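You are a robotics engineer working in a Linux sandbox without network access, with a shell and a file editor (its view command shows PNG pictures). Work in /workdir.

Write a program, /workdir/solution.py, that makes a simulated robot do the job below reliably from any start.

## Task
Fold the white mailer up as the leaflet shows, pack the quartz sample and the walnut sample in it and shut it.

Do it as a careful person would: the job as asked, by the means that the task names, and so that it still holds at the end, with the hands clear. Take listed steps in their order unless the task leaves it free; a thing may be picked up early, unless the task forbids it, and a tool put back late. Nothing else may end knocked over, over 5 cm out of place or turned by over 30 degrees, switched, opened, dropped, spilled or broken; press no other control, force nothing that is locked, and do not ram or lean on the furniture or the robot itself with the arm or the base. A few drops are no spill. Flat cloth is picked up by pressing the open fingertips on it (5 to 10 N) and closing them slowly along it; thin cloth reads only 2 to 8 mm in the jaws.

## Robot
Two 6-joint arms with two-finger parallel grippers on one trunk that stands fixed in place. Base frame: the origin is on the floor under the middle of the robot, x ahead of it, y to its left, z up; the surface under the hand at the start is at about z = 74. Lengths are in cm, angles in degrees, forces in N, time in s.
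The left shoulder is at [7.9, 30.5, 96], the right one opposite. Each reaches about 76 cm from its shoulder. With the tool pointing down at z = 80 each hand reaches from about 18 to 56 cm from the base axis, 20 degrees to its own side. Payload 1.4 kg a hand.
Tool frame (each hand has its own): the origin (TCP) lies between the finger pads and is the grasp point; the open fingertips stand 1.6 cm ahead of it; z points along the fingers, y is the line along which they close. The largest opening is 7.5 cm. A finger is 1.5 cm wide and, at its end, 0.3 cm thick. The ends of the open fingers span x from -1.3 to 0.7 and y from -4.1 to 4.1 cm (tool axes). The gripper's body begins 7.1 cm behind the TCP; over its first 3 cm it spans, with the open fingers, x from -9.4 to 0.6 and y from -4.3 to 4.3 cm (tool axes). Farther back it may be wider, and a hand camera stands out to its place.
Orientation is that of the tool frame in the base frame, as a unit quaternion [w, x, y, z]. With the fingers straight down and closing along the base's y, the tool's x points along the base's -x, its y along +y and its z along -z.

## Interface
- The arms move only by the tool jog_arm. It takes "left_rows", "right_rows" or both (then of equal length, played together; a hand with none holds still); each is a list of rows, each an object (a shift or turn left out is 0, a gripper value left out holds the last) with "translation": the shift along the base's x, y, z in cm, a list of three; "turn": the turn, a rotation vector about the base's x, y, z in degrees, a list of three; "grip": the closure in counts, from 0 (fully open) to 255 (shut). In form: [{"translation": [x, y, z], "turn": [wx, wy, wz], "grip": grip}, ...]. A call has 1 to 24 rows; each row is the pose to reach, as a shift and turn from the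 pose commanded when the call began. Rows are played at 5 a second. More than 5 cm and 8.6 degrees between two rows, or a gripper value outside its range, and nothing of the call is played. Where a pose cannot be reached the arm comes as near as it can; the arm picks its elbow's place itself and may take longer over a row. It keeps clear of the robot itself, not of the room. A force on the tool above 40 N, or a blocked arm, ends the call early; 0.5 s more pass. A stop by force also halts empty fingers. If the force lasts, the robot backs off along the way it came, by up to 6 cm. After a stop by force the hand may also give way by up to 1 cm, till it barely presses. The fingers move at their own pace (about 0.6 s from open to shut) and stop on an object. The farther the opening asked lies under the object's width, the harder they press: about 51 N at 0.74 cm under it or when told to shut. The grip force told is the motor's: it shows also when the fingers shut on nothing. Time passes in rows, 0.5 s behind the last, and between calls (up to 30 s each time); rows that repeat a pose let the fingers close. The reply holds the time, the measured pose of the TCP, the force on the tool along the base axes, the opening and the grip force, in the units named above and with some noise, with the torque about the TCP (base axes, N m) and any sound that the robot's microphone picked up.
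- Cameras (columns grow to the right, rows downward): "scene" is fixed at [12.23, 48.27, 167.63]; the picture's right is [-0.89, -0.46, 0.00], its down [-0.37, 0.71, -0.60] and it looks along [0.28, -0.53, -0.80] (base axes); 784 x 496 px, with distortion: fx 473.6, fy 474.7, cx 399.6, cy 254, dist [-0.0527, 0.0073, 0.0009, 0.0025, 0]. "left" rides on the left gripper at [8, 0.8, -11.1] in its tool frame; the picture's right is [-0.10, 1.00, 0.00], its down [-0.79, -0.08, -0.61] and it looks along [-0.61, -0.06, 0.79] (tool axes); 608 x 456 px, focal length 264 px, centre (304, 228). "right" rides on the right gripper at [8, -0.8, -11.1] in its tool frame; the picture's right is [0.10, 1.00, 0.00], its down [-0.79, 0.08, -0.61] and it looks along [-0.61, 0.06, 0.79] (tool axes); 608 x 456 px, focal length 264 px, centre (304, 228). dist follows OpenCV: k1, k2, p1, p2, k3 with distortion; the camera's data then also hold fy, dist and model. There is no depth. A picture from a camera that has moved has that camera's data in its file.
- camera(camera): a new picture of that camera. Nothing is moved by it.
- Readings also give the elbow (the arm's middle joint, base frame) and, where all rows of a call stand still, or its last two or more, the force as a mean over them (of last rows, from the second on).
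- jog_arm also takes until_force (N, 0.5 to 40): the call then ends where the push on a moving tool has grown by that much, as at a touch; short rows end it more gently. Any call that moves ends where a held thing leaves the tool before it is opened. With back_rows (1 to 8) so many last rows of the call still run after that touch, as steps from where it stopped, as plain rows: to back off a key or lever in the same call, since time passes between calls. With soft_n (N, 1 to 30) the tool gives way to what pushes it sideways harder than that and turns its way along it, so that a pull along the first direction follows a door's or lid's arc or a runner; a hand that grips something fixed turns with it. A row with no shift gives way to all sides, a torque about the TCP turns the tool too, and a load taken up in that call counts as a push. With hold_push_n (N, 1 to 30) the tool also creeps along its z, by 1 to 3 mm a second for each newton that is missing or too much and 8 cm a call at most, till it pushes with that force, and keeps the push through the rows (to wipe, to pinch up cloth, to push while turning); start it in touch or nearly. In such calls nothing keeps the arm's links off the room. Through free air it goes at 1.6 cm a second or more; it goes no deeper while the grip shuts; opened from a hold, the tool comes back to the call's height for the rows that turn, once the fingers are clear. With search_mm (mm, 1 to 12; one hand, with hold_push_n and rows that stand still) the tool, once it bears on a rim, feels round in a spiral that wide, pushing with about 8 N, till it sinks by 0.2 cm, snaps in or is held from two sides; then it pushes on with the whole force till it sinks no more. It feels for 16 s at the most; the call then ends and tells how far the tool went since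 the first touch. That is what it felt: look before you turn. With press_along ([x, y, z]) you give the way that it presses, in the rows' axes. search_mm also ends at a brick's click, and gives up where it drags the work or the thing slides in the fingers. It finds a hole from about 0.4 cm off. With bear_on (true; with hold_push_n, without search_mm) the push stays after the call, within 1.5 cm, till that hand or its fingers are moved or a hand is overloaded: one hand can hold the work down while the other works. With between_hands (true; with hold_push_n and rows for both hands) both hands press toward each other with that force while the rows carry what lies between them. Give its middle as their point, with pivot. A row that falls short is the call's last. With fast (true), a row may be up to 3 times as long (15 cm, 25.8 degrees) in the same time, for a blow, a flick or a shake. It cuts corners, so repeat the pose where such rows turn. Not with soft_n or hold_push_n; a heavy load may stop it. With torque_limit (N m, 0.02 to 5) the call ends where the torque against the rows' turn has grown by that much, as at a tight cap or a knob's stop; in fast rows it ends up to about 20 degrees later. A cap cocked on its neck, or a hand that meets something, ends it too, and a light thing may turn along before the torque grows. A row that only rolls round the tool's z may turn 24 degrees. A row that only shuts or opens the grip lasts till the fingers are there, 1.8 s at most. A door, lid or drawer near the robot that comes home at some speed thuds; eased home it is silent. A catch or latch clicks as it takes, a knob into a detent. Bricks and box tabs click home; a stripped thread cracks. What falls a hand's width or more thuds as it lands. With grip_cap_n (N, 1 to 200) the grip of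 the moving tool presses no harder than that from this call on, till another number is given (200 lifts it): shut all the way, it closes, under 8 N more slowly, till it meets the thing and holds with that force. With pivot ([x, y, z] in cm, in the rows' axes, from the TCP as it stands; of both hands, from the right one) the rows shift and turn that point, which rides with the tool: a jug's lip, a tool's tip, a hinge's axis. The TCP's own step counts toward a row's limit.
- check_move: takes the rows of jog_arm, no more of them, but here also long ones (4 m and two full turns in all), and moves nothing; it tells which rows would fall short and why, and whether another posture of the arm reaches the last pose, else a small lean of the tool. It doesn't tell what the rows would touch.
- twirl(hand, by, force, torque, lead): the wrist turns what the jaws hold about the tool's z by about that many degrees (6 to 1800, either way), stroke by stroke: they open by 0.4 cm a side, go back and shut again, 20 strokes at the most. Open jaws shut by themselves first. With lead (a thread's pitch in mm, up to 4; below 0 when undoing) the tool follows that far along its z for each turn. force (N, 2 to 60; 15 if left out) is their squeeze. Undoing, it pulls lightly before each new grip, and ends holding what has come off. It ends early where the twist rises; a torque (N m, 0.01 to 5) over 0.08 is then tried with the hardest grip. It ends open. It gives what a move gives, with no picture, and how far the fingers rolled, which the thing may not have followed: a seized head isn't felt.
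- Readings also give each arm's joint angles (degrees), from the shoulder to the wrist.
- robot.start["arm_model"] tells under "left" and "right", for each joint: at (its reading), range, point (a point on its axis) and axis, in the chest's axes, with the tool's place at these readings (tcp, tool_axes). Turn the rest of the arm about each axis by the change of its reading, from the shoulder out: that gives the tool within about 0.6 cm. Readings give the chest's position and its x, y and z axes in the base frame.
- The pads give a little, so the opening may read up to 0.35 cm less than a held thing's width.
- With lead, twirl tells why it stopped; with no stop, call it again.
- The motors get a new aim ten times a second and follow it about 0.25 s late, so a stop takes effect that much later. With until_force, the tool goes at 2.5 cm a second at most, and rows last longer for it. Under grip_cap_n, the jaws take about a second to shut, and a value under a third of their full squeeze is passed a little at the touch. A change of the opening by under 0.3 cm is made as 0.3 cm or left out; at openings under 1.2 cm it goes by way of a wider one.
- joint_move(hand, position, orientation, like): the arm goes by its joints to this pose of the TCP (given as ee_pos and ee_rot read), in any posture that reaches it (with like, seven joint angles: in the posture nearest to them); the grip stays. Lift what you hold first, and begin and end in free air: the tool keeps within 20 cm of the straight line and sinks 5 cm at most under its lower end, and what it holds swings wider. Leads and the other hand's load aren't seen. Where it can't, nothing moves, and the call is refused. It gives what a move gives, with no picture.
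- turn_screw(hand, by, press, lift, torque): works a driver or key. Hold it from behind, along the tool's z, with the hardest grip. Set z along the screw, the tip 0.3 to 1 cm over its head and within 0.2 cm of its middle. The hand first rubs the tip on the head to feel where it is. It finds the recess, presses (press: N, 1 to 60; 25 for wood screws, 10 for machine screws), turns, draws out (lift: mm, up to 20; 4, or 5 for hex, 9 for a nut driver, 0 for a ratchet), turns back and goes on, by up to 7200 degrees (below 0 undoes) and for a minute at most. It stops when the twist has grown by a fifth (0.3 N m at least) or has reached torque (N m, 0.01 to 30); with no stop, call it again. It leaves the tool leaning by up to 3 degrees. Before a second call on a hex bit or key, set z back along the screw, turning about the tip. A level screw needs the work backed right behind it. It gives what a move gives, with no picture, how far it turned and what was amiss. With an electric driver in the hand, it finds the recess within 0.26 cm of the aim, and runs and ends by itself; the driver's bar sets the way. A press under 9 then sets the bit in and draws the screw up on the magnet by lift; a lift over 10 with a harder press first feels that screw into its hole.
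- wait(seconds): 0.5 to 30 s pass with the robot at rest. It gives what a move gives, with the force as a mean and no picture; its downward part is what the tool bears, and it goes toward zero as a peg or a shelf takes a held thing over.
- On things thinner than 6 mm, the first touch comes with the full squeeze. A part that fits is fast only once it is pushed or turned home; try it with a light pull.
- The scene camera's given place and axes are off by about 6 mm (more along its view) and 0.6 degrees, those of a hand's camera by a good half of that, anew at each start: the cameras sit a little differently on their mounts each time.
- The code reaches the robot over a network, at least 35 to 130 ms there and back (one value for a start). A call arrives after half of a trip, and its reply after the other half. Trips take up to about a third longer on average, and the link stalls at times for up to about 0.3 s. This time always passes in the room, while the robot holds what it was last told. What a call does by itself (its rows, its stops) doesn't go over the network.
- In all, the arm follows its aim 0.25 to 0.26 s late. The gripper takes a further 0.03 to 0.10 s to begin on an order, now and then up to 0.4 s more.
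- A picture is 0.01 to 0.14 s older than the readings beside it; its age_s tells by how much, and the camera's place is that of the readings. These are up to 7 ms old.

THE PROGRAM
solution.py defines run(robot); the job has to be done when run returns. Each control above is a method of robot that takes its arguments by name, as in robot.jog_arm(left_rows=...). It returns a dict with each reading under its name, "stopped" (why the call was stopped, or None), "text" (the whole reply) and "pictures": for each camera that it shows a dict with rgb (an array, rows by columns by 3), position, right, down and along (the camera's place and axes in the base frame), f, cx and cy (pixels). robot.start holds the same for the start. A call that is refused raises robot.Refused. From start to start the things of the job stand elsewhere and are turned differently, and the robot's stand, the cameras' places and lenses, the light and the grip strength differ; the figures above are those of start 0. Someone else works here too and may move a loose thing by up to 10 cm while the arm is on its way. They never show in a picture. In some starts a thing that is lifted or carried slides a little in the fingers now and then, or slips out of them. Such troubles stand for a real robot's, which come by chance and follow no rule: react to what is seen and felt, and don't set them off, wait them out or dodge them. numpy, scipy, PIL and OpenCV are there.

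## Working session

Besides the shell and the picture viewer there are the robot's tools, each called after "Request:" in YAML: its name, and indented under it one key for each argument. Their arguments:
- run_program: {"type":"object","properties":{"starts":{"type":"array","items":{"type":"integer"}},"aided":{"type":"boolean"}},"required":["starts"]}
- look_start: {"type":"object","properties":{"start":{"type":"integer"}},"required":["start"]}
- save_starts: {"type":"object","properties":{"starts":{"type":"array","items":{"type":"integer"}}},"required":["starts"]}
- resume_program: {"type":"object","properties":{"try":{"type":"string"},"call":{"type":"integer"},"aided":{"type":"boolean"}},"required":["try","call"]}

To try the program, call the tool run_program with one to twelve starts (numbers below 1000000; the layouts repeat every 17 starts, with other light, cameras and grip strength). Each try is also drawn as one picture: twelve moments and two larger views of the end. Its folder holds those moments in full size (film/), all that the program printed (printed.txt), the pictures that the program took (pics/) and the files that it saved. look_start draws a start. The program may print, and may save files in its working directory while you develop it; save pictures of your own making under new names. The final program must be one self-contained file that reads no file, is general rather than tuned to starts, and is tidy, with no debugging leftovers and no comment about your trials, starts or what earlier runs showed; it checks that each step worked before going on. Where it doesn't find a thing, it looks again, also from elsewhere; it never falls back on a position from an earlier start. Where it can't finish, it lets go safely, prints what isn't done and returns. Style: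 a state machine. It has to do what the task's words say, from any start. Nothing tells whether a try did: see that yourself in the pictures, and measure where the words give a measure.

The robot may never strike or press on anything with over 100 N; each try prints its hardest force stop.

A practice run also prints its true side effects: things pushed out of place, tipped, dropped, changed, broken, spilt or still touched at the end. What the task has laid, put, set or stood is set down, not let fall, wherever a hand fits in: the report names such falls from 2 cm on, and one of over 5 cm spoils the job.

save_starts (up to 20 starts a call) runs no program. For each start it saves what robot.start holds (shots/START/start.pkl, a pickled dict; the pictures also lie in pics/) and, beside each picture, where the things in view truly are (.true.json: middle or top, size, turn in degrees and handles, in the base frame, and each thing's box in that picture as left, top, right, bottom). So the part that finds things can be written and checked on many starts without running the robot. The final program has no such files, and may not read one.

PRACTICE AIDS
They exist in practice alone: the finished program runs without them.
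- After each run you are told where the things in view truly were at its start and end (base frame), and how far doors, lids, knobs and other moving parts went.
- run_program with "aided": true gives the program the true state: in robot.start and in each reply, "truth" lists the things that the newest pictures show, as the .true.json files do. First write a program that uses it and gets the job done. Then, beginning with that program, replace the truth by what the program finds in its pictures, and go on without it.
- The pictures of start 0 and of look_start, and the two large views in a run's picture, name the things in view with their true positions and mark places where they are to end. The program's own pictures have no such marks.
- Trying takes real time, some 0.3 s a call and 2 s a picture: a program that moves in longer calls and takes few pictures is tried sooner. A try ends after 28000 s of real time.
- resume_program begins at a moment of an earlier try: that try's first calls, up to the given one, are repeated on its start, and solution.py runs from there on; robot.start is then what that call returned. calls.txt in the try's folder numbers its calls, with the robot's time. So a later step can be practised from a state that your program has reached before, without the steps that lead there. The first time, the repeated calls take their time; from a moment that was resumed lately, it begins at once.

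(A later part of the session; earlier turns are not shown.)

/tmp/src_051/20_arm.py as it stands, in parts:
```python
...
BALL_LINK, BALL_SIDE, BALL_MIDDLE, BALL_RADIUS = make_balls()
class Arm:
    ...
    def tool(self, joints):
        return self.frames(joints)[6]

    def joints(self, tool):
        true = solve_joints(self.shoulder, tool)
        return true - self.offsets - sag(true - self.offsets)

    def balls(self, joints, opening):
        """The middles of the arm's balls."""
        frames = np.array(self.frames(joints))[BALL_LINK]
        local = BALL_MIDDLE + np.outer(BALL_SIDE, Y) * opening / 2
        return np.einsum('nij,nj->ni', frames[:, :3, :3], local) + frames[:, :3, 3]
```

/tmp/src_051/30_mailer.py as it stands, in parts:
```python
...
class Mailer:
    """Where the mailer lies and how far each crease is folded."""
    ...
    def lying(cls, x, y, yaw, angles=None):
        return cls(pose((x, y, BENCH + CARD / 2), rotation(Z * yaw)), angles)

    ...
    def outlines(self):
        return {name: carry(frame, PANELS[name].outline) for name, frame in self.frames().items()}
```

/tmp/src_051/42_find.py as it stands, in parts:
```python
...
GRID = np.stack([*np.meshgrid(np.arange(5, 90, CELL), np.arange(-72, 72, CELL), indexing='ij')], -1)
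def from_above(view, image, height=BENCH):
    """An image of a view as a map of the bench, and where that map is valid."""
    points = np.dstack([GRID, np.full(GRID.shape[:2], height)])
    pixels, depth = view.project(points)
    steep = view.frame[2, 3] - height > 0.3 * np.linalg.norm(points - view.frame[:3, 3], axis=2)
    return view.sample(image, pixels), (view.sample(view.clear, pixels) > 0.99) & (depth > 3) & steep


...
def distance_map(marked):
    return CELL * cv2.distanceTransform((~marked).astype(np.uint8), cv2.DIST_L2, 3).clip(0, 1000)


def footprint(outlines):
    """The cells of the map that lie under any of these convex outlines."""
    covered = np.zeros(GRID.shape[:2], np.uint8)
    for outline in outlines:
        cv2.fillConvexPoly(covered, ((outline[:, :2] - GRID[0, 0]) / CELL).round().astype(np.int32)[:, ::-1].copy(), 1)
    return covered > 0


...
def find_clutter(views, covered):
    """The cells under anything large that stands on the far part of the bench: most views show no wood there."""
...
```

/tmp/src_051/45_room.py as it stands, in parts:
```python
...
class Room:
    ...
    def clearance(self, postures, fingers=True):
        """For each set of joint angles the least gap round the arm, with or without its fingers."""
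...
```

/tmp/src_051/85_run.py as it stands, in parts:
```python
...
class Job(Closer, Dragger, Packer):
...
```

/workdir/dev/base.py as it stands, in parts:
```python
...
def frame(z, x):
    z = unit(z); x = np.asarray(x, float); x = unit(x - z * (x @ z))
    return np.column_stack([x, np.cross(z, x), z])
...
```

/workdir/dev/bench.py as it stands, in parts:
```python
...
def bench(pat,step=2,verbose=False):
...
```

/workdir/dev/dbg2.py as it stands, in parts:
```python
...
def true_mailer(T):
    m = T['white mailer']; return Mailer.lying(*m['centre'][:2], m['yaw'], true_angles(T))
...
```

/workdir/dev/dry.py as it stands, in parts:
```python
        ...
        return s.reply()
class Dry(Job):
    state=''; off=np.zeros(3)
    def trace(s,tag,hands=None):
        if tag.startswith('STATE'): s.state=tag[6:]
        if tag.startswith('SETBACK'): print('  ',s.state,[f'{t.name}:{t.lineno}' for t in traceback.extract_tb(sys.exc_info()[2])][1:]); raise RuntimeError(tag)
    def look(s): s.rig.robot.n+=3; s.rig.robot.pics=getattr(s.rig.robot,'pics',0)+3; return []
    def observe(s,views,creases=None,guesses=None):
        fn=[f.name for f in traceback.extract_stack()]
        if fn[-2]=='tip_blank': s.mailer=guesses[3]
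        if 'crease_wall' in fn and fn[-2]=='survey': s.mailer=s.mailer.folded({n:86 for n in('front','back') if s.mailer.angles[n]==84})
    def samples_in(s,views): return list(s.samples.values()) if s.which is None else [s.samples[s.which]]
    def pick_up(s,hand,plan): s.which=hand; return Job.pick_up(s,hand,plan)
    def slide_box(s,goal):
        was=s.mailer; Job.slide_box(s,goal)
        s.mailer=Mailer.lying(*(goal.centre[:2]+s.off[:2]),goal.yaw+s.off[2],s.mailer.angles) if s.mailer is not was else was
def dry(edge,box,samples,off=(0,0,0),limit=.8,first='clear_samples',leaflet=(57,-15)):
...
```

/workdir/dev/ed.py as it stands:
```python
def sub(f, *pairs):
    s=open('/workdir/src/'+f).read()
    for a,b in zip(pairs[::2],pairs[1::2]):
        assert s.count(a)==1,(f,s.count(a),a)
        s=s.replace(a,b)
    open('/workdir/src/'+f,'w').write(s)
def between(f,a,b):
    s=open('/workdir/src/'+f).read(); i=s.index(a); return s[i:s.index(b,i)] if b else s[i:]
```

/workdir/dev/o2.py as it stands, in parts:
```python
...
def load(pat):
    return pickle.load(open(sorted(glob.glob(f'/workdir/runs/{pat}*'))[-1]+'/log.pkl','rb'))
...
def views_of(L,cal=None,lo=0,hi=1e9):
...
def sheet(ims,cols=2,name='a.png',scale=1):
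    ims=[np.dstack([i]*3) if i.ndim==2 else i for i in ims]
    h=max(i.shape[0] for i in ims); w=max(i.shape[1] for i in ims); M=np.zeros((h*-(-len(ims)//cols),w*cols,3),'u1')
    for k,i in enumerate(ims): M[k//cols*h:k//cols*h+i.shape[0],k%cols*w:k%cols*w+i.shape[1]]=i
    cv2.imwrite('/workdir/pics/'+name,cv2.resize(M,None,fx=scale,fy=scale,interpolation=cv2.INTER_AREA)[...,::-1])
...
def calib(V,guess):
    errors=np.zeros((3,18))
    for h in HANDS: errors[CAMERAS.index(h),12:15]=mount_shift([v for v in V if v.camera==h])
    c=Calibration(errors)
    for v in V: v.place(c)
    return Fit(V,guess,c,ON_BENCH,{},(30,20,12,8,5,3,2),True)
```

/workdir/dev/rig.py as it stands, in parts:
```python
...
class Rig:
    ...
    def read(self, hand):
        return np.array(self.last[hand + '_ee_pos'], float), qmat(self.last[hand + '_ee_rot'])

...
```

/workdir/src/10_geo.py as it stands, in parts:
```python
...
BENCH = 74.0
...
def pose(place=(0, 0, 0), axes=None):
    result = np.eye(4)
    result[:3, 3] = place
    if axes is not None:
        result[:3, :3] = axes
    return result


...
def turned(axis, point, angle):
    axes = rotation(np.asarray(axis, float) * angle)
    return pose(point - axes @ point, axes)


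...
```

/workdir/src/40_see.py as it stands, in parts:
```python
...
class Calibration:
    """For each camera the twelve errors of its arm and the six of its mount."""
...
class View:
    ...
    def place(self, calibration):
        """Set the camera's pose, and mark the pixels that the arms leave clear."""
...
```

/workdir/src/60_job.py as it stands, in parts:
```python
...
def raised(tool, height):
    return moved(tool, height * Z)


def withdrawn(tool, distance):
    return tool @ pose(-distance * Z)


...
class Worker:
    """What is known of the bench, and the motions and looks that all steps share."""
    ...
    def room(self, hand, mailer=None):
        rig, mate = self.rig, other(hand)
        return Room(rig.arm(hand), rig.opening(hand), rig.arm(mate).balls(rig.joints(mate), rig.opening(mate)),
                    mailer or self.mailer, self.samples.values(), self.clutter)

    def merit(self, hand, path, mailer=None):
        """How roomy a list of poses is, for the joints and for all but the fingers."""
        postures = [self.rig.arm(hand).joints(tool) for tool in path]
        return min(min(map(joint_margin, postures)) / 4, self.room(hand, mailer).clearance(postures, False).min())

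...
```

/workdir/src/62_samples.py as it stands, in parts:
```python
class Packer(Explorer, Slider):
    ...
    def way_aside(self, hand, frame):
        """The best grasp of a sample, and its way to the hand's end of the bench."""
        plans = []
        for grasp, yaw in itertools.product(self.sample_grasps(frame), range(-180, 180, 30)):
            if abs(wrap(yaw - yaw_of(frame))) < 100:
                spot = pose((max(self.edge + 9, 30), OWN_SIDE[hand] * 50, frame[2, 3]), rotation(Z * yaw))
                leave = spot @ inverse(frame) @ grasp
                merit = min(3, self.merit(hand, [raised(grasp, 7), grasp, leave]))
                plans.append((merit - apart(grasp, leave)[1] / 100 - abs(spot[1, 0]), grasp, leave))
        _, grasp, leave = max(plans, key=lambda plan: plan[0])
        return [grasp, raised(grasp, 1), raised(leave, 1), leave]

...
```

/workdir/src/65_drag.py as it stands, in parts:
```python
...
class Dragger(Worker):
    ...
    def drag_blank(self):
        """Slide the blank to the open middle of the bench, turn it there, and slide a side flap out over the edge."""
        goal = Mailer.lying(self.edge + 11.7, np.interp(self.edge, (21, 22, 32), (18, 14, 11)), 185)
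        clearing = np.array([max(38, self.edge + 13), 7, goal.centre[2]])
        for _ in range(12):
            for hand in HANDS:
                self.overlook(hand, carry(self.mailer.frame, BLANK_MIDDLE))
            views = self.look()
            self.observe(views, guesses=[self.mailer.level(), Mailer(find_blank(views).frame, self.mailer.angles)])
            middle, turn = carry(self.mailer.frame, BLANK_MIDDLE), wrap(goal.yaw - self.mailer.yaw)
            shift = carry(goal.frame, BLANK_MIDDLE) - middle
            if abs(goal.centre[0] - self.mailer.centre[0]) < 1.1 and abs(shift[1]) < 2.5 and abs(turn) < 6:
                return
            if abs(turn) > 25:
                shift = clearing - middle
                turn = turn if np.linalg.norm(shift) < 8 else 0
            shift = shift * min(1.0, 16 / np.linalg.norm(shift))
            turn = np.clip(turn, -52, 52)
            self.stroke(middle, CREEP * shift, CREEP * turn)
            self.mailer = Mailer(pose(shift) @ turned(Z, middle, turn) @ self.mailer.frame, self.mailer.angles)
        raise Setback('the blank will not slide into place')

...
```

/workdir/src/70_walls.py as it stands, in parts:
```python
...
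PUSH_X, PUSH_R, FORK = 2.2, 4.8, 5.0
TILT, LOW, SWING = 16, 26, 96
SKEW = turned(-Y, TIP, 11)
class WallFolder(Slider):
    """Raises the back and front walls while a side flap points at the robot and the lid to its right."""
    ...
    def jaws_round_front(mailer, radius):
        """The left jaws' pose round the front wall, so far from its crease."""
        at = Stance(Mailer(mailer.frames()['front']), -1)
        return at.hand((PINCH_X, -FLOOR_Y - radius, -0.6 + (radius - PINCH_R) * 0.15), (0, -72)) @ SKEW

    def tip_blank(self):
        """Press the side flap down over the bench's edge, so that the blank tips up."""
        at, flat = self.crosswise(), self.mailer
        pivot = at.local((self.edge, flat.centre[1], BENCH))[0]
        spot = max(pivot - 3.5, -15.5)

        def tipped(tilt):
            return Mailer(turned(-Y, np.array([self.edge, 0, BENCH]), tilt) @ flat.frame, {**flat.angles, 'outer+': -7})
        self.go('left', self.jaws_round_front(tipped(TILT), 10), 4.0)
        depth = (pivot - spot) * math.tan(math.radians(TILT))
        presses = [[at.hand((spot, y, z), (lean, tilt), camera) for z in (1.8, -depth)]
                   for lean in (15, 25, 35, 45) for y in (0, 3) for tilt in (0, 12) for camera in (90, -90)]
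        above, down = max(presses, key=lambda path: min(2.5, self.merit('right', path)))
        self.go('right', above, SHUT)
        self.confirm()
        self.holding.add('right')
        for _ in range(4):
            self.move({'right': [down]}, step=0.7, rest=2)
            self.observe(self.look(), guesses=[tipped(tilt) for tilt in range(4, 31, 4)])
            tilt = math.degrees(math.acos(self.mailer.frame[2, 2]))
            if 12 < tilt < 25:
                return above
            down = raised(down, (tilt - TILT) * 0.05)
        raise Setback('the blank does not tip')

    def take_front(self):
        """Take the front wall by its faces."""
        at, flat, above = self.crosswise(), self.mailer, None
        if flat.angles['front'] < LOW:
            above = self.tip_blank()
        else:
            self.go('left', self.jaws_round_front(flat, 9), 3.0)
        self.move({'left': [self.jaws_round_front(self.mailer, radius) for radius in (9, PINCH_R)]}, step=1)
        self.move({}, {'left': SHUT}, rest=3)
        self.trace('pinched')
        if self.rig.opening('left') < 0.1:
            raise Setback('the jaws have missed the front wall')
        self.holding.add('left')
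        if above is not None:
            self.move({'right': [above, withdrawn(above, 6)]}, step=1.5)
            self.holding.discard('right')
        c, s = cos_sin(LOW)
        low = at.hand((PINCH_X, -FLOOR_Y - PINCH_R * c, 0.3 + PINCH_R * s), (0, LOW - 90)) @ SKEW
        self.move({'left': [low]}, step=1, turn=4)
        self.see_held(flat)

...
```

```bash
cd /workdir; cat > /tmp/a.py <<'E'
import json,glob
for n in range(17):
    T={}
    for f in glob.glob(f'/workdir/shots/{n}/**/*.true.json',recursive=True):
        d=json.load(open(f)); d=d if isinstance(d,list) else d.get('things',d)
        for t in d: T[t['name']]=t
    if n==0: print([ (k,{a:b for a,b in v.items() if a!='box'}) for k,v in T.items() if 'mailer' not in k])
    print(n,[(k[:7],v.get('centre') or v.get('top'),v.get('yaw')) for k,v in T.items() if 'mailer' not in k])
E
python /tmp/a.py | cut -c1-900
```

```text
[('quartz sample', {'name': 'quartz sample', 'centre': [49.8, 19.7, 74.9], 'size': [10.0, 5.0, 1.8], 'yaw': -124.0, 'tilt': 0, 'foot_top_z': [74.0, 75.8]}), ('walnut sample', {'name': 'walnut sample', 'centre': [32.3, -52.7, 74.9], 'size': [10.0, 5.0, 1.8], 'yaw': -122.0, 'tilt': 0, 'foot_top_z': [74.0, 75.8]})]
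0 [('quartz ', [49.8, 19.7, 74.9], -124.0), ('walnut ', [32.3, -52.7, 74.9], -122.0)]
1 [('quartz ', [37.2, 21.2, 74.9], 24.0), ('walnut ', [33.5, -48.5, 74.9], -23.0)]
2 [('quartz ', [28.4, 30.8, 74.9], 176.0), ('walnut ', [45.6, -16.3, 74.9], 115.0)]
3 [('quartz ', [47.6, 28.5, 74.9], 165.0), ('walnut ', [44.5, -50.4, 74.9], -176.0)]
4 [('quartz ', [44.7, 41.6, 74.9], -149.0), ('walnut ', [47.5, -38.9, 74.9], -168.0)]
5 [('quartz ', [59.3, 19.0, 74.9], -28.0), ('walnut ', [54.1, -29.7, 74.9], -100.0)]
6 [('quartz ', [36.6, 18.6, 74.9], -48.0), ('walnut ', [50.0, -51.8, 74.9], 62.0)]
7 [('quartz ', [38.4, 25.5, 74.9], 172.0), ('walnut ', [49.9, -42.0, 74.9], -8.0)]
8 [('quartz ', [55.4, 28.0, 74.9], -78.0), ('walnut ', [43.3, -39.7, 74.9], -2.0)]
9 [('quartz ', [51.6, 32.4, 74.9], -130.0), ('walnut ', [49.1, -35.9, 74.9], 84.0)]
10 [('quartz ', [33.0, 28.2, 74.9], 170.0), ('walnut ', [26.2, -50.2, 74.9], -145.0)]
11 [('quartz ', [35.7, 31.2, 74.9], -27.0), ('walnut ', [42.3, -41.6, 74.9], 35.0)]
12 [('quartz ', [57.8, 34.8, 74.9], -142.0), ('walnut ', [37.7, -33.0, 74.9], -42.0)]
13 [('quartz ', [48.6, 5.9, 74.9], -73.0), ('walnut ', [42.7, -53.8, 74.9], -155.0)]
14 [('quartz ', [34.7, 11.8, 74.9], -13.0), ('walnut ', [31.5, -42.5, 74.9], -55.0)]
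15 [('quartz ', [50.2, 36.2, 74.9], -170.0), ('walnut ', [46.2, -32.1, 74.9], -80.0)]
16 [('quartz ', [33.2, 24.8, 74.9], -59.0), ('walnut ', [42.0, -31.1, 74.9], 116.0)]
```

```bash
cd /workdir; cat > /tmp/a.py <<'E'
exec(open('/workdir/dev/o2.py').read())
ims=[]
for pat in ('051_start0','051_start4','050_start3','050_start10','050_start13','050_start2'):
    L=load(pat); b=[e['before'] for e in L[1:] if e['before'] and e['before']['edge']][0]
    c=np.array(b['clutter']); print(pat,round(b['edge'],1),'x',5+c[:,0].min()/2,5+c[:,0].max()/2,'y',c[:,1].min()/2-72,c[:,2].max()/2-72)
    V=views_of(L,Calibration(np.array(b['errors'])),0,14); acc=0;w=0
    for v in V:
        rgb,ok=from_above(v,v.rgb); k=ok/(np.linalg.norm(GRID-v.frame[:2,3],axis=2)+10)**3; acc=acc+rgb*k[...,None]; w=w+k
    im=(acc/(w[...,None]+1e-12)).astype('u1'); im=cv2.resize(im,None,fx=2,fy=2)
    for y in (-65,-55,55,65): im[:,int((y+72)*4)]=(255,0,0)
    for k,a,e in c: im[2*k,[2*a,2*e]]=(0,0,255)
    ims.append(im[::-1,::-1].copy())
sheet(ims,3)
E
python /tmp/a.py
```

```text
051_start0 23.1 x 71.0 89.5 y -72.0 68.5
051_start4 33.4 x 71.5 89.5 y -57.0 -14.5Traceback (most recent call last):
  File "/tmp/a.py", line 4, in <module>
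    L=load(pat); b=[e['before'] for e in L[1:] if e['before'] and e['before']['edge']][0]
                   ~~~~~~~~~~~~~~~~~~~~~~~~~~~~~~~~~~~~~~~~~~~~~~~~~~~~~~~~~~~~~~~~~~~^^^
IndexError: list index out of range
```

View /workdir/pics/a.png

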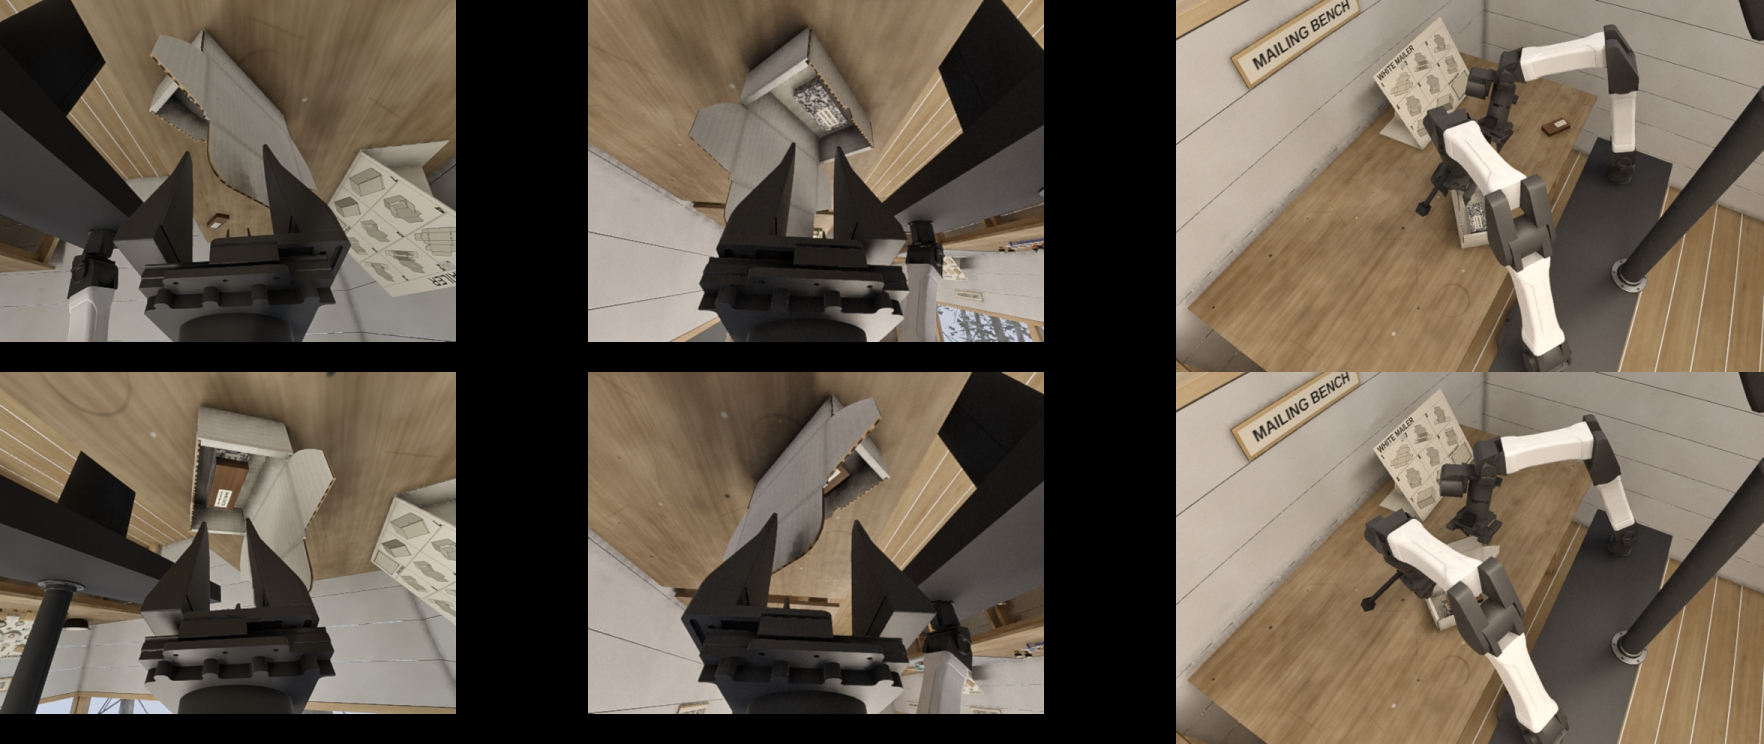

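```bash
cd /workdir; cat > /tmp/a.py <<'E'
exec(open('/workdir/dev/o2.py').read())
ims=[]
for pat in ('051_start0','051_start4','050_start3','050_start10','050_start13','050_start2'):
    L=load(pat); V=views_of(L,None,0,50); t=true_mailer(V[-1].truth); f=calib([v for v in V if v.n>12][:17],t)
    V=[v.place(f.calibration) for v in V]; c=find_clutter(V,distance_map(footprint(t.outlines().values()))<1.5)
    near=c&(np.abs(GRID[...,1])<55); print(pat,GRID[near].min(0) if near.any() else None)
    acc=0;w=0
    for v in V:
        rgb,ok=from_above(v,v.rgb); k=ok/(np.linalg.norm(GRID-v.frame[:2,3],axis=2)+10)**5; acc=acc+rgb*k[...,None]; w=w+k
    im=(acc/(w[...,None]+1e-22)).astype('u1'); im[cv2.morphologyEx(c.astype('u1'),cv2.MORPH_GRADIENT,np.ones((2,2)))>0]=(0,0,255); im=cv2.resize(im,None,fx=2,fy=2)
    for y in (-65,-55,55,65): im[:,int((y+72)*4)]=(255,0,0)
    ims.append(im[::-1,::-1].copy())
sheet(ims,3)
E
python /tmp/a.py
```

```text
051_start0 [71 -54.5]
051_start4 [72.5 -54.5]
050_start3 [66.5 -54.5]
050_start10 [59.5 -54.5]
050_start13 [66 -54.5]
050_start2 [60 -54.5]
```

View /workdir/pics/a.png

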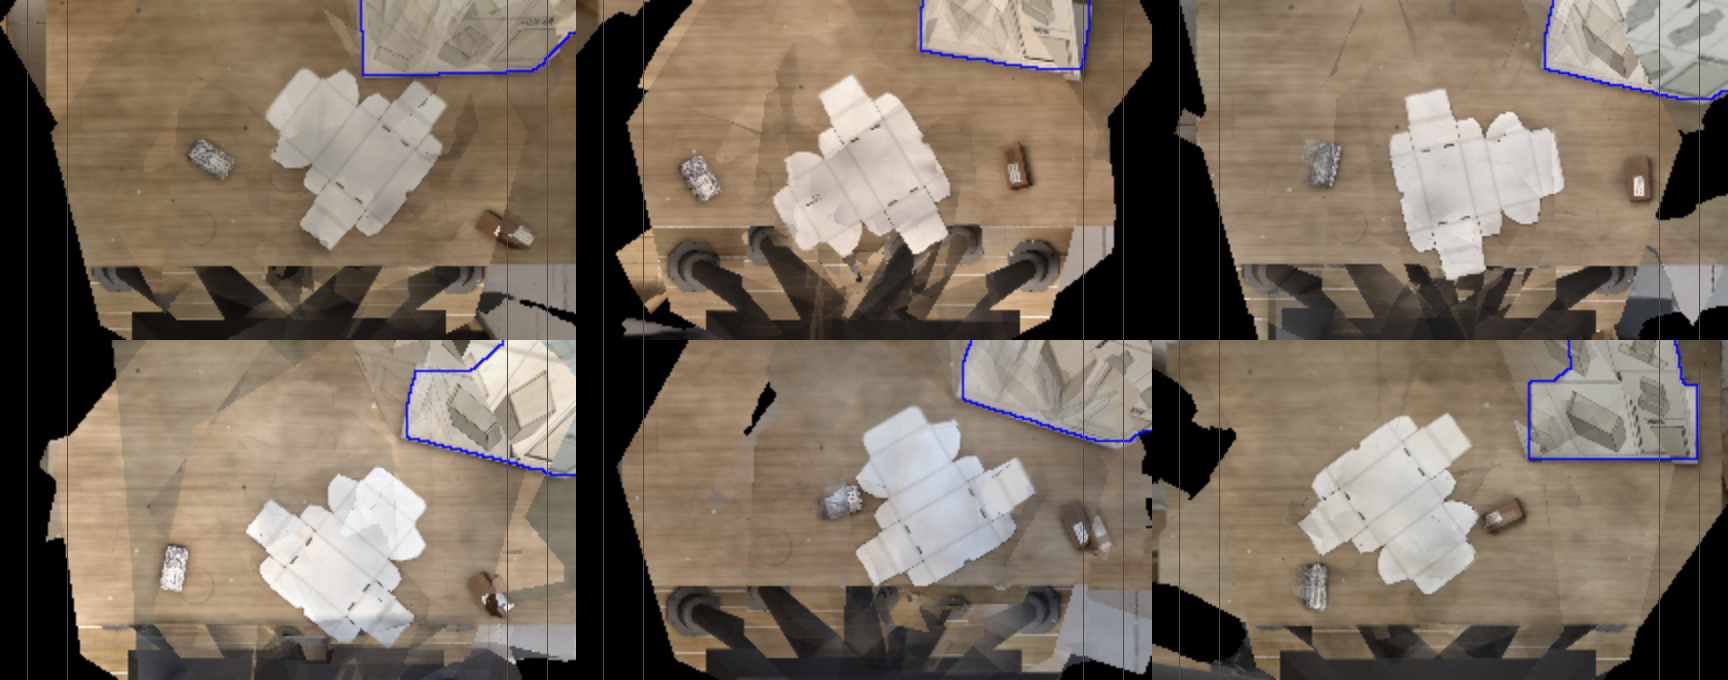

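```bash
cd /workdir; cat > /tmp/c.py <<'E'
exec(open('/workdir/dev/o2.py').read())
exec(open('/workdir/src/70_walls.py').read())
arm=Calibration().arms['left']
for edge in (18.3,21.3,23,28,33.4):
  for dy,yaw in ((0,185),(2.5,179),(2.5,191)):
    flat=Mailer.lying(edge+11.7,np.interp(edge,(21,22,32),(18,14,11))+dy,yaw); r=[]
    for tilt in (12,16,22):
      tp=Mailer(turned(-Y,np.array([edge,0,BENCH]),tilt)@flat.frame)
      for rad in (10,3):
        b=arm.balls(arm.joints(WallFolder.jaws_round_front(tp,rad)),4); low=(b[:,2]-BALL_RADIUS-BENCH); k=(low<2.6)&(BALL_SIDE==0); i=np.argmin(np.where(BALL_SIDE==0,low,99))
        if rad==10 or tilt==12: r.append(f'{tilt}/{rad}: {low[i]:.1f} L{BALL_LINK[i]} {b[i,:2].round()}')
    print(edge,dy,yaw,r)
E
python /tmp/c.py
```

```text
18.3 0 185 ['12/10: -0.2 L3 [30 54]', '12/3: 0.0 L3 [33 47]', '16/10: 0.3 L3 [29 54]', '22/10: 1.0 L3 [28 53]']
18.3 2.5 179 ['12/10: 0.4 L3 [34 56]', '12/3: -0.1 L3 [35 49]', '16/10: 1.2 L3 [33 56]', '22/10: 2.3 L3 [31 56]']
18.3 2.5 191 ['12/10: -1.1 L3 [26 56]', '12/3: -1.0 L3 [29 50]', '16/10: -0.9 L3 [25 56]', '22/10: -0.5 L3 [24 55]']
21.3 0 185 ['12/10: 0.1 L3 [34 53]', '12/3: 0.1 L6 [32 34]', '16/10: 0.6 L3 [33 53]', '22/10: 1.2 L3 [32 52]']
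21.3 2.5 179 ['12/10: 0.6 L3 [37 55]', '12/3: 0.4 L6 [34 37]', '16/10: 1.4 L3 [36 55]', '22/10: 2.5 L3 [35 55]']
21.3 2.5 191 ['12/10: -0.8 L3 [30 55]', '12/3: -0.3 L6 [30 37]', '16/10: -0.6 L3 [29 55]', '22/10: -0.4 L3 [28 54]']
23 0 185 ['12/10: 0.9 L3 [36 50]', '12/3: 0.1 L6 [33 31]', '16/10: 1.3 L3 [36 50]', '22/10: 1.5 L6 [21 40]']
23 2.5 179 ['12/10: 1.0 L3 [39 52]', '12/3: 0.4 L6 [35 34]', '16/10: 1.8 L3 [39 52]', '22/10: 2.6 L6 [24 43]']
23 2.5 191 ['12/10: -0.2 L3 [32 52]', '12/3: -0.3 L6 [32 34]', '16/10: -0.1 L3 [31 52]', '22/10: -0.0 L3 [30 52]']
28 0 185 ['12/10: 1.0 L6 [38 37]', '12/3: 0.1 L6 [38 30]', '16/10: 1.6 L6 [37 37]', '22/10: 1.5 L6 [26 38]']
28 2.5 179 ['12/10: 1.5 L6 [40 39]', '12/3: 0.4 L6 [40 32]', '16/10: 2.3 L6 [40 39]', '22/10: 2.6 L6 [29 42]']
28 2.5 191 ['12/10: 0.4 L6 [35 39]', '12/3: -0.3 L6 [37 32]', '16/10: 0.9 L6 [35 39]', '22/10: 0.5 L6 [24 39]']
33.4 0 185 ['12/10: 1.0 L6 [43 36]', '12/3: 0.1 L6 [44 29]', '16/10: 1.6 L6 [43 36]', '22/10: 1.5 L6 [32 37]']
33.4 2.5 179 ['12/10: 1.5 L6 [46 38]', '12/3: 0.4 L6 [46 31]', '16/10: 2.3 L6 [45 38]', '22/10: 2.6 L6 [34 41]']
33.4 2.5 191 ['12/10: 0.4 L6 [41 38]', '12/3: -0.3 L6 [42 31]', '16/10: 0.9 L6 [40 38]', '22/10: 0.5 L6 [29 38]']
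```

```bash
cd /workdir; python - <<'E'
exec(open('/workdir/dev/ed.py').read())
sub('70_walls.py','(0, -72)) @ SKEW','(0, -68)) @ SKEW','if 12 < tilt < 25','if 13 < tilt < 25','TILT, LOW, SWING = 16,','TILT, LOW, SWING = 17,')
sub('62_samples.py','''and its way to the hand's end of the bench."""
        plans = []
''','''and its way to the hand's end of the bench, beside where the wrist will pass."""
        plans, x = [], self.edge + 27 if hand == 'left' and self.edge < 25 else max(self.edge + 9, 30)
''','pose((max(self.edge + 9, 30), OWN','pose((x, OWN')
E
cat >> dev/dry.py <<'E'
LAY={0:(23.1,(48.6,-21.3,-39),((49.8,19.7,-124),(32.3,-52.7,-122))),1:(18.4,(41.5,-7.7,-74),((37.2,21.2,24),(33.5,-48.5,-23))),2:(18.4,(53.5,13.6,126),((28.4,30.8,176),(45.6,-16.3,115))),
3:(23.4,(43.6,-1.7,-167),((47.6,28.5,165),(44.5,-50.4,-176))),4:(33.4,(48.4,-5.3,31),((44.7,41.6,-149),(47.5,-38.9,-168))),5:(23.4,(39,-6.7,-72),((59.3,19,-28),(54.1,-29.7,-100))),
6:(23.4,(40.3,-5.1,-121),((36.6,18.6,-48),(50,-51.8,62))),7:(23.3,(42.5,-5.8,162),((38.4,25.5,172),(49.9,-42,-8))),8:(28.4,(45.5,-9.2,-124),((55.4,28,-78),(43.3,-39.7,-2))),
9:(28.4,(46,2.8,-70),((51.6,32.4,-130),(49.1,-35.9,84))),10:(18.5,(31.3,-10.9,-129),((33,28.2,170),(26.2,-50.2,-145))),11:(18.5,(38.2,-2.2,-173),((35.7,31.2,-27),(42.3,-41.6,35))),
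12:(23.5,(38.3,-.4,-58),((57.8,34.8,-142),(37.7,-33,-42))),13:(28.4,(44.4,-20.4,-60),((48.6,5.9,-73),(42.7,-53.8,-155))),14:(18.5,(39.6,-15,-40),((34.7,11.8,-13),(31.5,-42.5,-55))),
15:(23.4,(44.5,-3.3,-92.3),((50.2,36.2,-170),(46.2,-32.1,-80))),16:(23.4,(49.9,-3.8,6),((33.2,24.8,-59),(42,-31.1,116)))}
def lay(n,off=(0,0,0),**k):
    e,b,s=LAY[n]; print('#',n,end=' '); return dry(e,b,s,off,leaflet=(e+38,-15),**k)
E
sed -i "s/^class Dry(Job):/def print(*a,**k):\n    if not str(a[0]).startswith(('Done','Setback')): __builtins__.print(*a,**k)\nclass Dry(Job):/" dev/dry.py
cat > /tmp/a.py <<'E'
exec(open('/workdir/dev/dry.py').read())
for n in range(int(sys.argv[1]),17,2): lay(n)
E
(python /tmp/a.py 0 > /tmp/o0 2>&1 & python /tmp/a.py 1 > /tmp/o1 2>&1; wait); cat /tmp/o0 /tmp/o1 | cut -c1-500
```

```text
/workdir/src/65_drag.py:26: RuntimeWarning: divide by zero encountered in scalar divide
  shift = shift * min(1.0, 16 / np.linalg.norm(shift))
# 0 edge 23.1 off (0, 0, 0): calls 566 pics 162 rows 3641 cpu 20 
# 2 edge 18.4 off (0, 0, 0): calls 546 pics 153 rows 3563 cpu 21 clear_samples lj4=-0.3; overlook/go lj4=-0.0; tip_blank/go ldeck=0.3,rdeck=0.7; take_front/tip_blank rdeck=0.7; take_front ldeck=0.4,rj4=0.8,rdeck=0.7; start_back/swing_floor rclutter=0.4
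# 4    pack_samples ['pack_samples:124', 'survey:147', 'overlook:137', 'go:89']
   STOP SETBACK the right hand finds no clear way
edge 33.4 off (0, 0, 0): calls 377 pics 99 rows 2431 cpu 16 
# 6 edge 23.4 off (0, 0, 0): calls 536 pics 153 rows 3435 cpu 19 
# 8 edge 28.4 off (0, 0, 0): calls 530 pics 150 rows 3292 cpu 20 slide_box/let_go lj6=0.8
# 10 edge 18.5 off (0, 0, 0): calls 537 pics 153 rows 3455 cpu 20 tip_blank/go ldeck=0.3; take_front ldeck=0.5,rj4=0.7
# 12 edge 23.5 off (0, 0, 0): calls 542 pics 153 rows 3443 cpu 20 
# 14 edge 18.5 off (0, 0, 0): calls 564 pics 159 rows 3632 cpu 22 tip_blank/go ldeck=0.3; take_front ldeck=0.5,rj4=0.7; pack_samples/set_down rdeck=0.2
# 16 edge 23.4 off (0, 0, 0): calls 563 pics 159 rows 3627 cpu 22 
/workdir/src/65_drag.py:26: RuntimeWarning: divide by zero encountered in scalar divide
  shift = shift * min(1.0, 16 / np.linalg.norm(shift))
# 1 edge 18.4 off (0, 0, 0): calls 547 pics 156 rows 3524 cpu 21 tip_blank/go ldeck=0.3,rdeck=0.7; take_front/tip_blank rdeck=0.7; take_front ldeck=0.4,rj4=0.8,rdeck=0.7; start_back/swing_floor rclutter=0.4
# 3 edge 23.4 off (0, 0, 0): calls 516 pics 147 rows 3271 cpu 19 
# 5 edge 23.4 off (0, 0, 0): calls 555 pics 156 rows 3581 cpu 20 
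# 7 edge 23.3 off (0, 0, 0): calls 533 pics 150 rows 3381 cpu 20 
# 9 edge 28.4 off (0, 0, 0): calls 539 pics 153 rows 3371 cpu 21 overlook/go rj4=-1.4; take_front rj3=-2.4; slide_box/let_go lj6=0.8
# 11 edge 18.5 off (0, 0, 0): calls 534 pics 150 rows 3383 cpu 21 tip_blank/go ldeck=0.3; take_front ldeck=0.5,rj4=0.7; pack_samples/set_down rdeck=0.2
# 13 edge 28.4 off (0, 0, 0): calls 554 pics 159 rows 3486 cpu 21 overlook/go rj4=-0.1,rj3=-1.4; take_front rj3=-2.5; slide_box/let_go lj6=0.8
# 15 edge 23.4 off (0, 0, 0): calls 555 pics 156 rows 3552 cpu 22 
```

```bash
cd /workdir; python - <<'E'
exec(open('/workdir/dev/ed.py').read())
sub('65_drag.py','shift = shift * min(1.0, 16 / np.linalg.norm(shift))','shift = shift * 16 / max(16.0, np.linalg.norm(shift))','(18, 14, 11)), 185)','(18, 14, 11)), 181)')
sub('62_samples.py','[raised(grasp, 7), grasp, leave]))','[raised(grasp, 7), grasp, leave, raised(leave, 7)]))')
sub('70_walls.py',"min(2.5, self.merit('right', path)))","min(2.5, self.merit('right', [*path, withdrawn(path[0], 3)])))","[above, withdrawn(above, 6)]","[above, withdrawn(above, 3)]")
E
cat >> dev/dry.py <<'E'
def _drag(s):
    Job.drag_blank(s); g=(s.edge+11.7,np.interp(s.edge,(21,22,32),(18,14,11))); o=s.off*(1.1/2.1,2.5/2.1,6/8)
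    s.mailer=Mailer.lying(g[0]+o[0],g[1]+o[1],181+o[2],s.mailer.angles)
Dry.drag_blank=_drag
E
cat > /tmp/a.py <<'E'
exec(open('/workdir/dev/dry.py').read())
old=Worker.go
def go(s,hand,tool,opening=None):
    try: old(s,hand,tool,opening)
    except Setback:
        r=s.room(hand); g=r.arm.joints(tool); print(hand,'from',s.rig.tool(hand)[:3,3].round(),s.rig.joints(hand).round(),'to',tool[:3,3].round(),g.round(),r.clearance([s.rig.joints(hand),g]),s.mailer.centre,s.mailer.yaw); raise
Worker.go=go
k=int(sys.argv[1])
if k: lay(4)
for n in (10,3,9):
    for o in (((2.1,2.1,7.9),(-2.1,2.1,-7.9),(2.1,-2.1,-7.9)) if k else ((-2.1,-2.1,7.9),(2.1,2.1,-7.9),(-2.1,2.1,7.9))): lay(n,o,limit=.4)
E
(python /tmp/a.py 0 > /tmp/o0 2>&1 & python /tmp/a.py 1 > /tmp/o1 2>&1; wait); cat /tmp/o0 /tmp/o1 | cut -c1-600
```

```text
# 10 left from [33. 17. 79.] [  3.  31. 139. -25. -50. -43.] to [24. 15. 78.] [-25.   1. 154. -10. -32.  37.] [1.77028432 0.75395021] [34.9   1.9  74.15] -82.1
   fold_ears ['fold_ears:71', 'fold_ear:53', 'go:4', 'go:89']
   STOP SETBACK the left hand finds no clear way
edge 18.5 off (-2.1, -2.1, 7.9): calls 192 pics 60 rows 1287 cpu 12 take_front ldeck=-0.7; fold_ear/go rclutter=-0.1; fold_ears/fold_ear rclutter=-0.1
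# 10 left from [39. 16. 96.] [-23.  18.  73.  83. -14.  66.] to [49. 14. 79.] [ -7.  88.  -0. 105. -45.  10.] [3.97393036 2.14043265] [39.1   6.1  74.15] -97.9
   make_sides ['make_sides:180', 'stand_back_wall:84', 'go:4', 'go:89']
   STOP SETBACK the left hand finds no clear way
edge 18.5 off (2.1, 2.1, -7.9): calls 214 pics 66 rows 1381 cpu 7 tip_blank/go rdeck=-0.7; take_front/tip_blank rdeck=-0.7; take_front rdeck=-0.7
# 10 edge 18.5 off (-2.1, 2.1, 7.9): calls 569 pics 165 rows 3586 cpu 25 tip_blank/go rdeck=-0.5; take_front/tip_blank rdeck=-0.5; take_front ldeck=-0.7,rdeck=-0.5; roll_side/go ldeck=-0.5; make_sides/roll_side ldeck=-0.8; roll_side/play ldeck=-0.7; fold_wing/go rclutter=-0.1; fold_wings/fold_wing rclutter=-0.1
# 3 left from [33. 17. 79.] [  3.  31. 139. -25. -50. -43.] to [24. 15. 78.] [-25.   1. 154. -10. -32.  37.] [1.7703039  0.75395021] [34.9   1.9  74.15] -82.1
   fold_ears ['fold_ears:71', 'fold_ear:53', 'go:4', 'go:89']
   STOP SETBACK the left hand finds no clear way
edge 23.4 off (-2.1, -2.1, 7.9): calls 172 pics 54 rows 1104 cpu 10 
# 3 left from [39. 16. 96.] [-23.  18.  73.  83. -14.  66.] to [49. 14. 79.] [ -7.  88.  -0. 105. -45.  10.] [3.9740531  2.14043265] [39.1   6.1  74.15] -97.9
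   make_sides ['make_sides:180', 'stand_back_wall:84', 'go:4', 'go:89']
   STOP SETBACK the left hand finds no clear way
edge 23.4 off (2.1, 2.1, -7.9): calls 194 pics 60 rows 1203 cpu 6 
# 3 edge 23.4 off (-2.1, 2.1, 7.9): calls 548 pics 159 rows 3397 cpu 24 roll_side/go ldeck=-0.5; make_sides/roll_side ldeck=-0.8; roll_side/play ldeck=-0.7; pack_samples/set_down ldeck=-0.4
# 9 left from [33. 17. 79.] [  3.  31. 139. -25. -50. -43.] to [24. 15. 78.] [-25.   1. 154. -10. -32.  37.] [1.77028432 0.75395021] [34.9   1.9  74.15] -82.1
   fold_ears ['fold_ears:71', 'fold_ear:53', 'go:4', 'go:89']
   STOP SETBACK the left hand finds no clear way
edge 28.4 off (-2.1, -2.1, 7.9): calls 199 pics 60 rows 1303 cpu 11 
# 9 left from [39. 16. 96.] [-23.  18.  73.  83. -14.  66.] to [49. 14. 79.] [ -7.  88.  -0. 105. -45.  10.] [3.97401307 2.14043265] [39.1   6.1  74.15] -97.9
   make_sides ['make_sides:180', 'stand_back_wall:84', 'go:4', 'go:89']
   STOP SETBACK the left hand finds no clear way
edge 28.4 off (2.1, 2.1, -7.9): calls 222 pics 66 rows 1411 cpu 8 
# 9 right from [41.  5. 85.] [ 43.  38.  74.  39.   9. -14.] to [42. -7. 94.] [ 28.  28.  64.  75.  22. -59.] [1.42551819 0.62804407] [42.3   5.1  74.15] -120.09999999999998
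   pack_samples ['pack_samples:124', 'survey:147', 'overlook:137', 'go:4', 'go:89']
   STOP SETBACK the right hand finds no clear way
edge 28.4 off (-2.1, 2.1, 7.9): calls 398 pics 108 rows 2528 cpu 21 roll_side/go ldeck=-0.5; make_sides/roll_side ldeck=-0.8; roll_side/play ldeck=-0.7
# 4 right from [48.  3. 85.] [ 37.  47.  58.  46.   8. -13.] to [ 49. -10.  94.] [ 22.  45.  37.  88.  24. -66.] [1.54307439 1.29047911] [49.4   3.   74.15] -128.0
   pack_samples ['pack_samples:124', 'survey:147', 'overlook:137', 'go:4', 'go:89']
   STOP SETBACK the right hand finds no clear way
edge 33.4 off (0, 0, 0): calls 387 pics 102 rows 2510 cpu 18 
# 10 right from [37. -9. 94.] [ 30.  16.  81.  69.  22. -57.] to [49. -7. 77.] [11. 64. 60. 38. 57. 20.] [ 6.34314204 -3.5       ] [39.1   6.1  74.15] -82.1
   fold_ears ['fold_ears:71', 'fold_ear:53', 'go:4', 'go:89']
   STOP SETBACK the right hand finds no clear way
edge 18.5 off (2.1, 2.1, 7.9): calls 156 pics 54 rows 986 cpu 10 tip_blank/go rdeck=0.3; take_front/tip_blank rdeck=0.3; take_front rdeck=0.3
# 10 right from [38.  6. 85.] [48. 53. 43. 74. -0.  4.] to [39. -4. 96.] [ 38.  30.  56.  85.  12. -51.] [-0.23124659  0.16517051] [38.9   5.1  74.15] -135.9
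   pack_samples ['pack_samples:124', 'survey:147', 'overlook:137', 'go:4', 'go:89']
   STOP SETBACK the right hand finds no clear way
edge 18.5 off (-2.1, 2.1, -7.9): calls 361 pics 96 rows 2417 cpu 20 tip_blank/go rdeck=0.1; take_front/tip_blank rdeck=0.1; take_front rdeck=0.1; roll_side/go rdeck=-0.5; make_sides/roll_side rdeck=-0.8,rj4=-0.3; roll_side/play rdeck=-0.7; pack_samples/set_down rdeck=-0.4
# 10 left from [39. 11. 96.] [-29.  22.  68.  83. -14.  60.] to [49. 10. 79.] [-11.  88.  -0. 101. -46.   4.] [4.15911192 2.04010863] [39.1   1.9  74.15] -97.9
   make_sides ['make_sides:180', 'stand_back_wall:84', 'go:4', 'go:89']
   STOP SETBACK the left hand finds no clear way
edge 18.5 off (2.1, -2.1, -7.9): calls 214 pics 66 rows 1390 cpu 7 
# 3 right from [42.  5. 85.] [ 43.  39.  72.  40.   9. -15.] to [43. -7. 94.] [ 28.  30.  61.  76.  23. -60.] [1.42545815 0.62801555] [43.1   5.1  74.15] -120.09999999999998
   pack_samples ['pack_samples:124', 'survey:147', 'overlook:137', 'go:4', 'go:89']
   STOP SETBACK the right hand finds no clear way
edge 23.4 off (2.1, 2.1, 7.9): calls 355 pics 96 rows 2290 cpu 16 
# 3 right from [38.  6. 85.] [48. 53. 43. 74. -0.  4.] to [39. -4. 96.] [ 38.  30.  56.  85.  12. -51.] [-0.23120776  0.16517051] [38.9   5.1  74.15] -135.9
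   pack_samples ['pack_samples:124', 'survey:147', 'overlook:137', 'go:4', 'go:89']
   STOP SETBACK the right hand finds no clear way
edge 23.4 off (-2.1, 2.1, -7.9): calls 341 pics 90 rows 2239 cpu 19 roll_side/go rdeck=-0.5; make_sides/roll_side rdeck=-0.8,rj4=-0.3; roll_side/play rdeck=-0.7; pack_samples/set_down rdeck=-0.4
# 3 left from [39. 11. 96.] [-29.  22.  68.  83. -14.  60.] to [49. 10. 79.] [-11.  88.  -0. 101. -46.   4.] [4.15924058 2.04010863] [39.1   1.9  74.15] -97.9
   make_sides ['make_sides:180', 'stand_back_wall:84', 'go:4', 'go:89']
   STOP SETBACK the left hand finds no clear way
edge 23.4 off (2.1, -2.1, -7.9): calls 195 pics 60 rows 1226 cpu 7 
# 9 right from [45.  5. 85.] [ 40.  45.  61.  45.  10. -17.] to [46. -7. 94.] [ 26.  38.  48.  82.  23. -62.] [1.42541294 0.62790524] [46.5   5.1  74.15] -120.09999999999998
   pack_samples ['pack_samples:124', 'survey:147', 'overlook:137', 'go:4', 'go:89']
   STOP SETBACK the right hand finds no clear way
edge 28.4 off (2.1, 2.1, 7.9): calls 396 pics 108 rows 2498 cpu 20 
# 9 right from [41.  5. 85.] [45. 47. 55. 58.  0.  1.] to [42. -7. 94.] [ 28.  28.  64.  75.  22. -59.] [-0.20347973  1.32728441] [42.3   5.1  74.15] -135.9
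   pack_samples ['pack_samples:124', 'survey:147', 'overlook:137', 'go:4', 'go:89']
   STOP SETBACK the right hand finds no clear way
edge 28.4 off (-2.1, 2.1, -7.9): calls 369 pics 96 rows 2436 cpu 21 roll_side/go rdeck=-0.5; make_sides/roll_side rdeck=-0.8,rj4=-0.3; roll_side/play rdeck=-0.7
# 9 left from [39. 11. 96.] [-29.  22.  68.  83. -14.  60.] to [49. 10. 79.] [-11.  88.  -0. 101. -46.   4.] [4.1591911  2.04010863] [39.1   1.9  74.15] -97.9
   make_sides ['make_sides:180', 'stand_back_wall:84', 'go:4', 'go:89']
   STOP SETBACK the left hand finds no clear way
edge 28.4 off (2.1, -2.1, -7.9): calls 221 pics 66 rows 1421 cpu 8 
```

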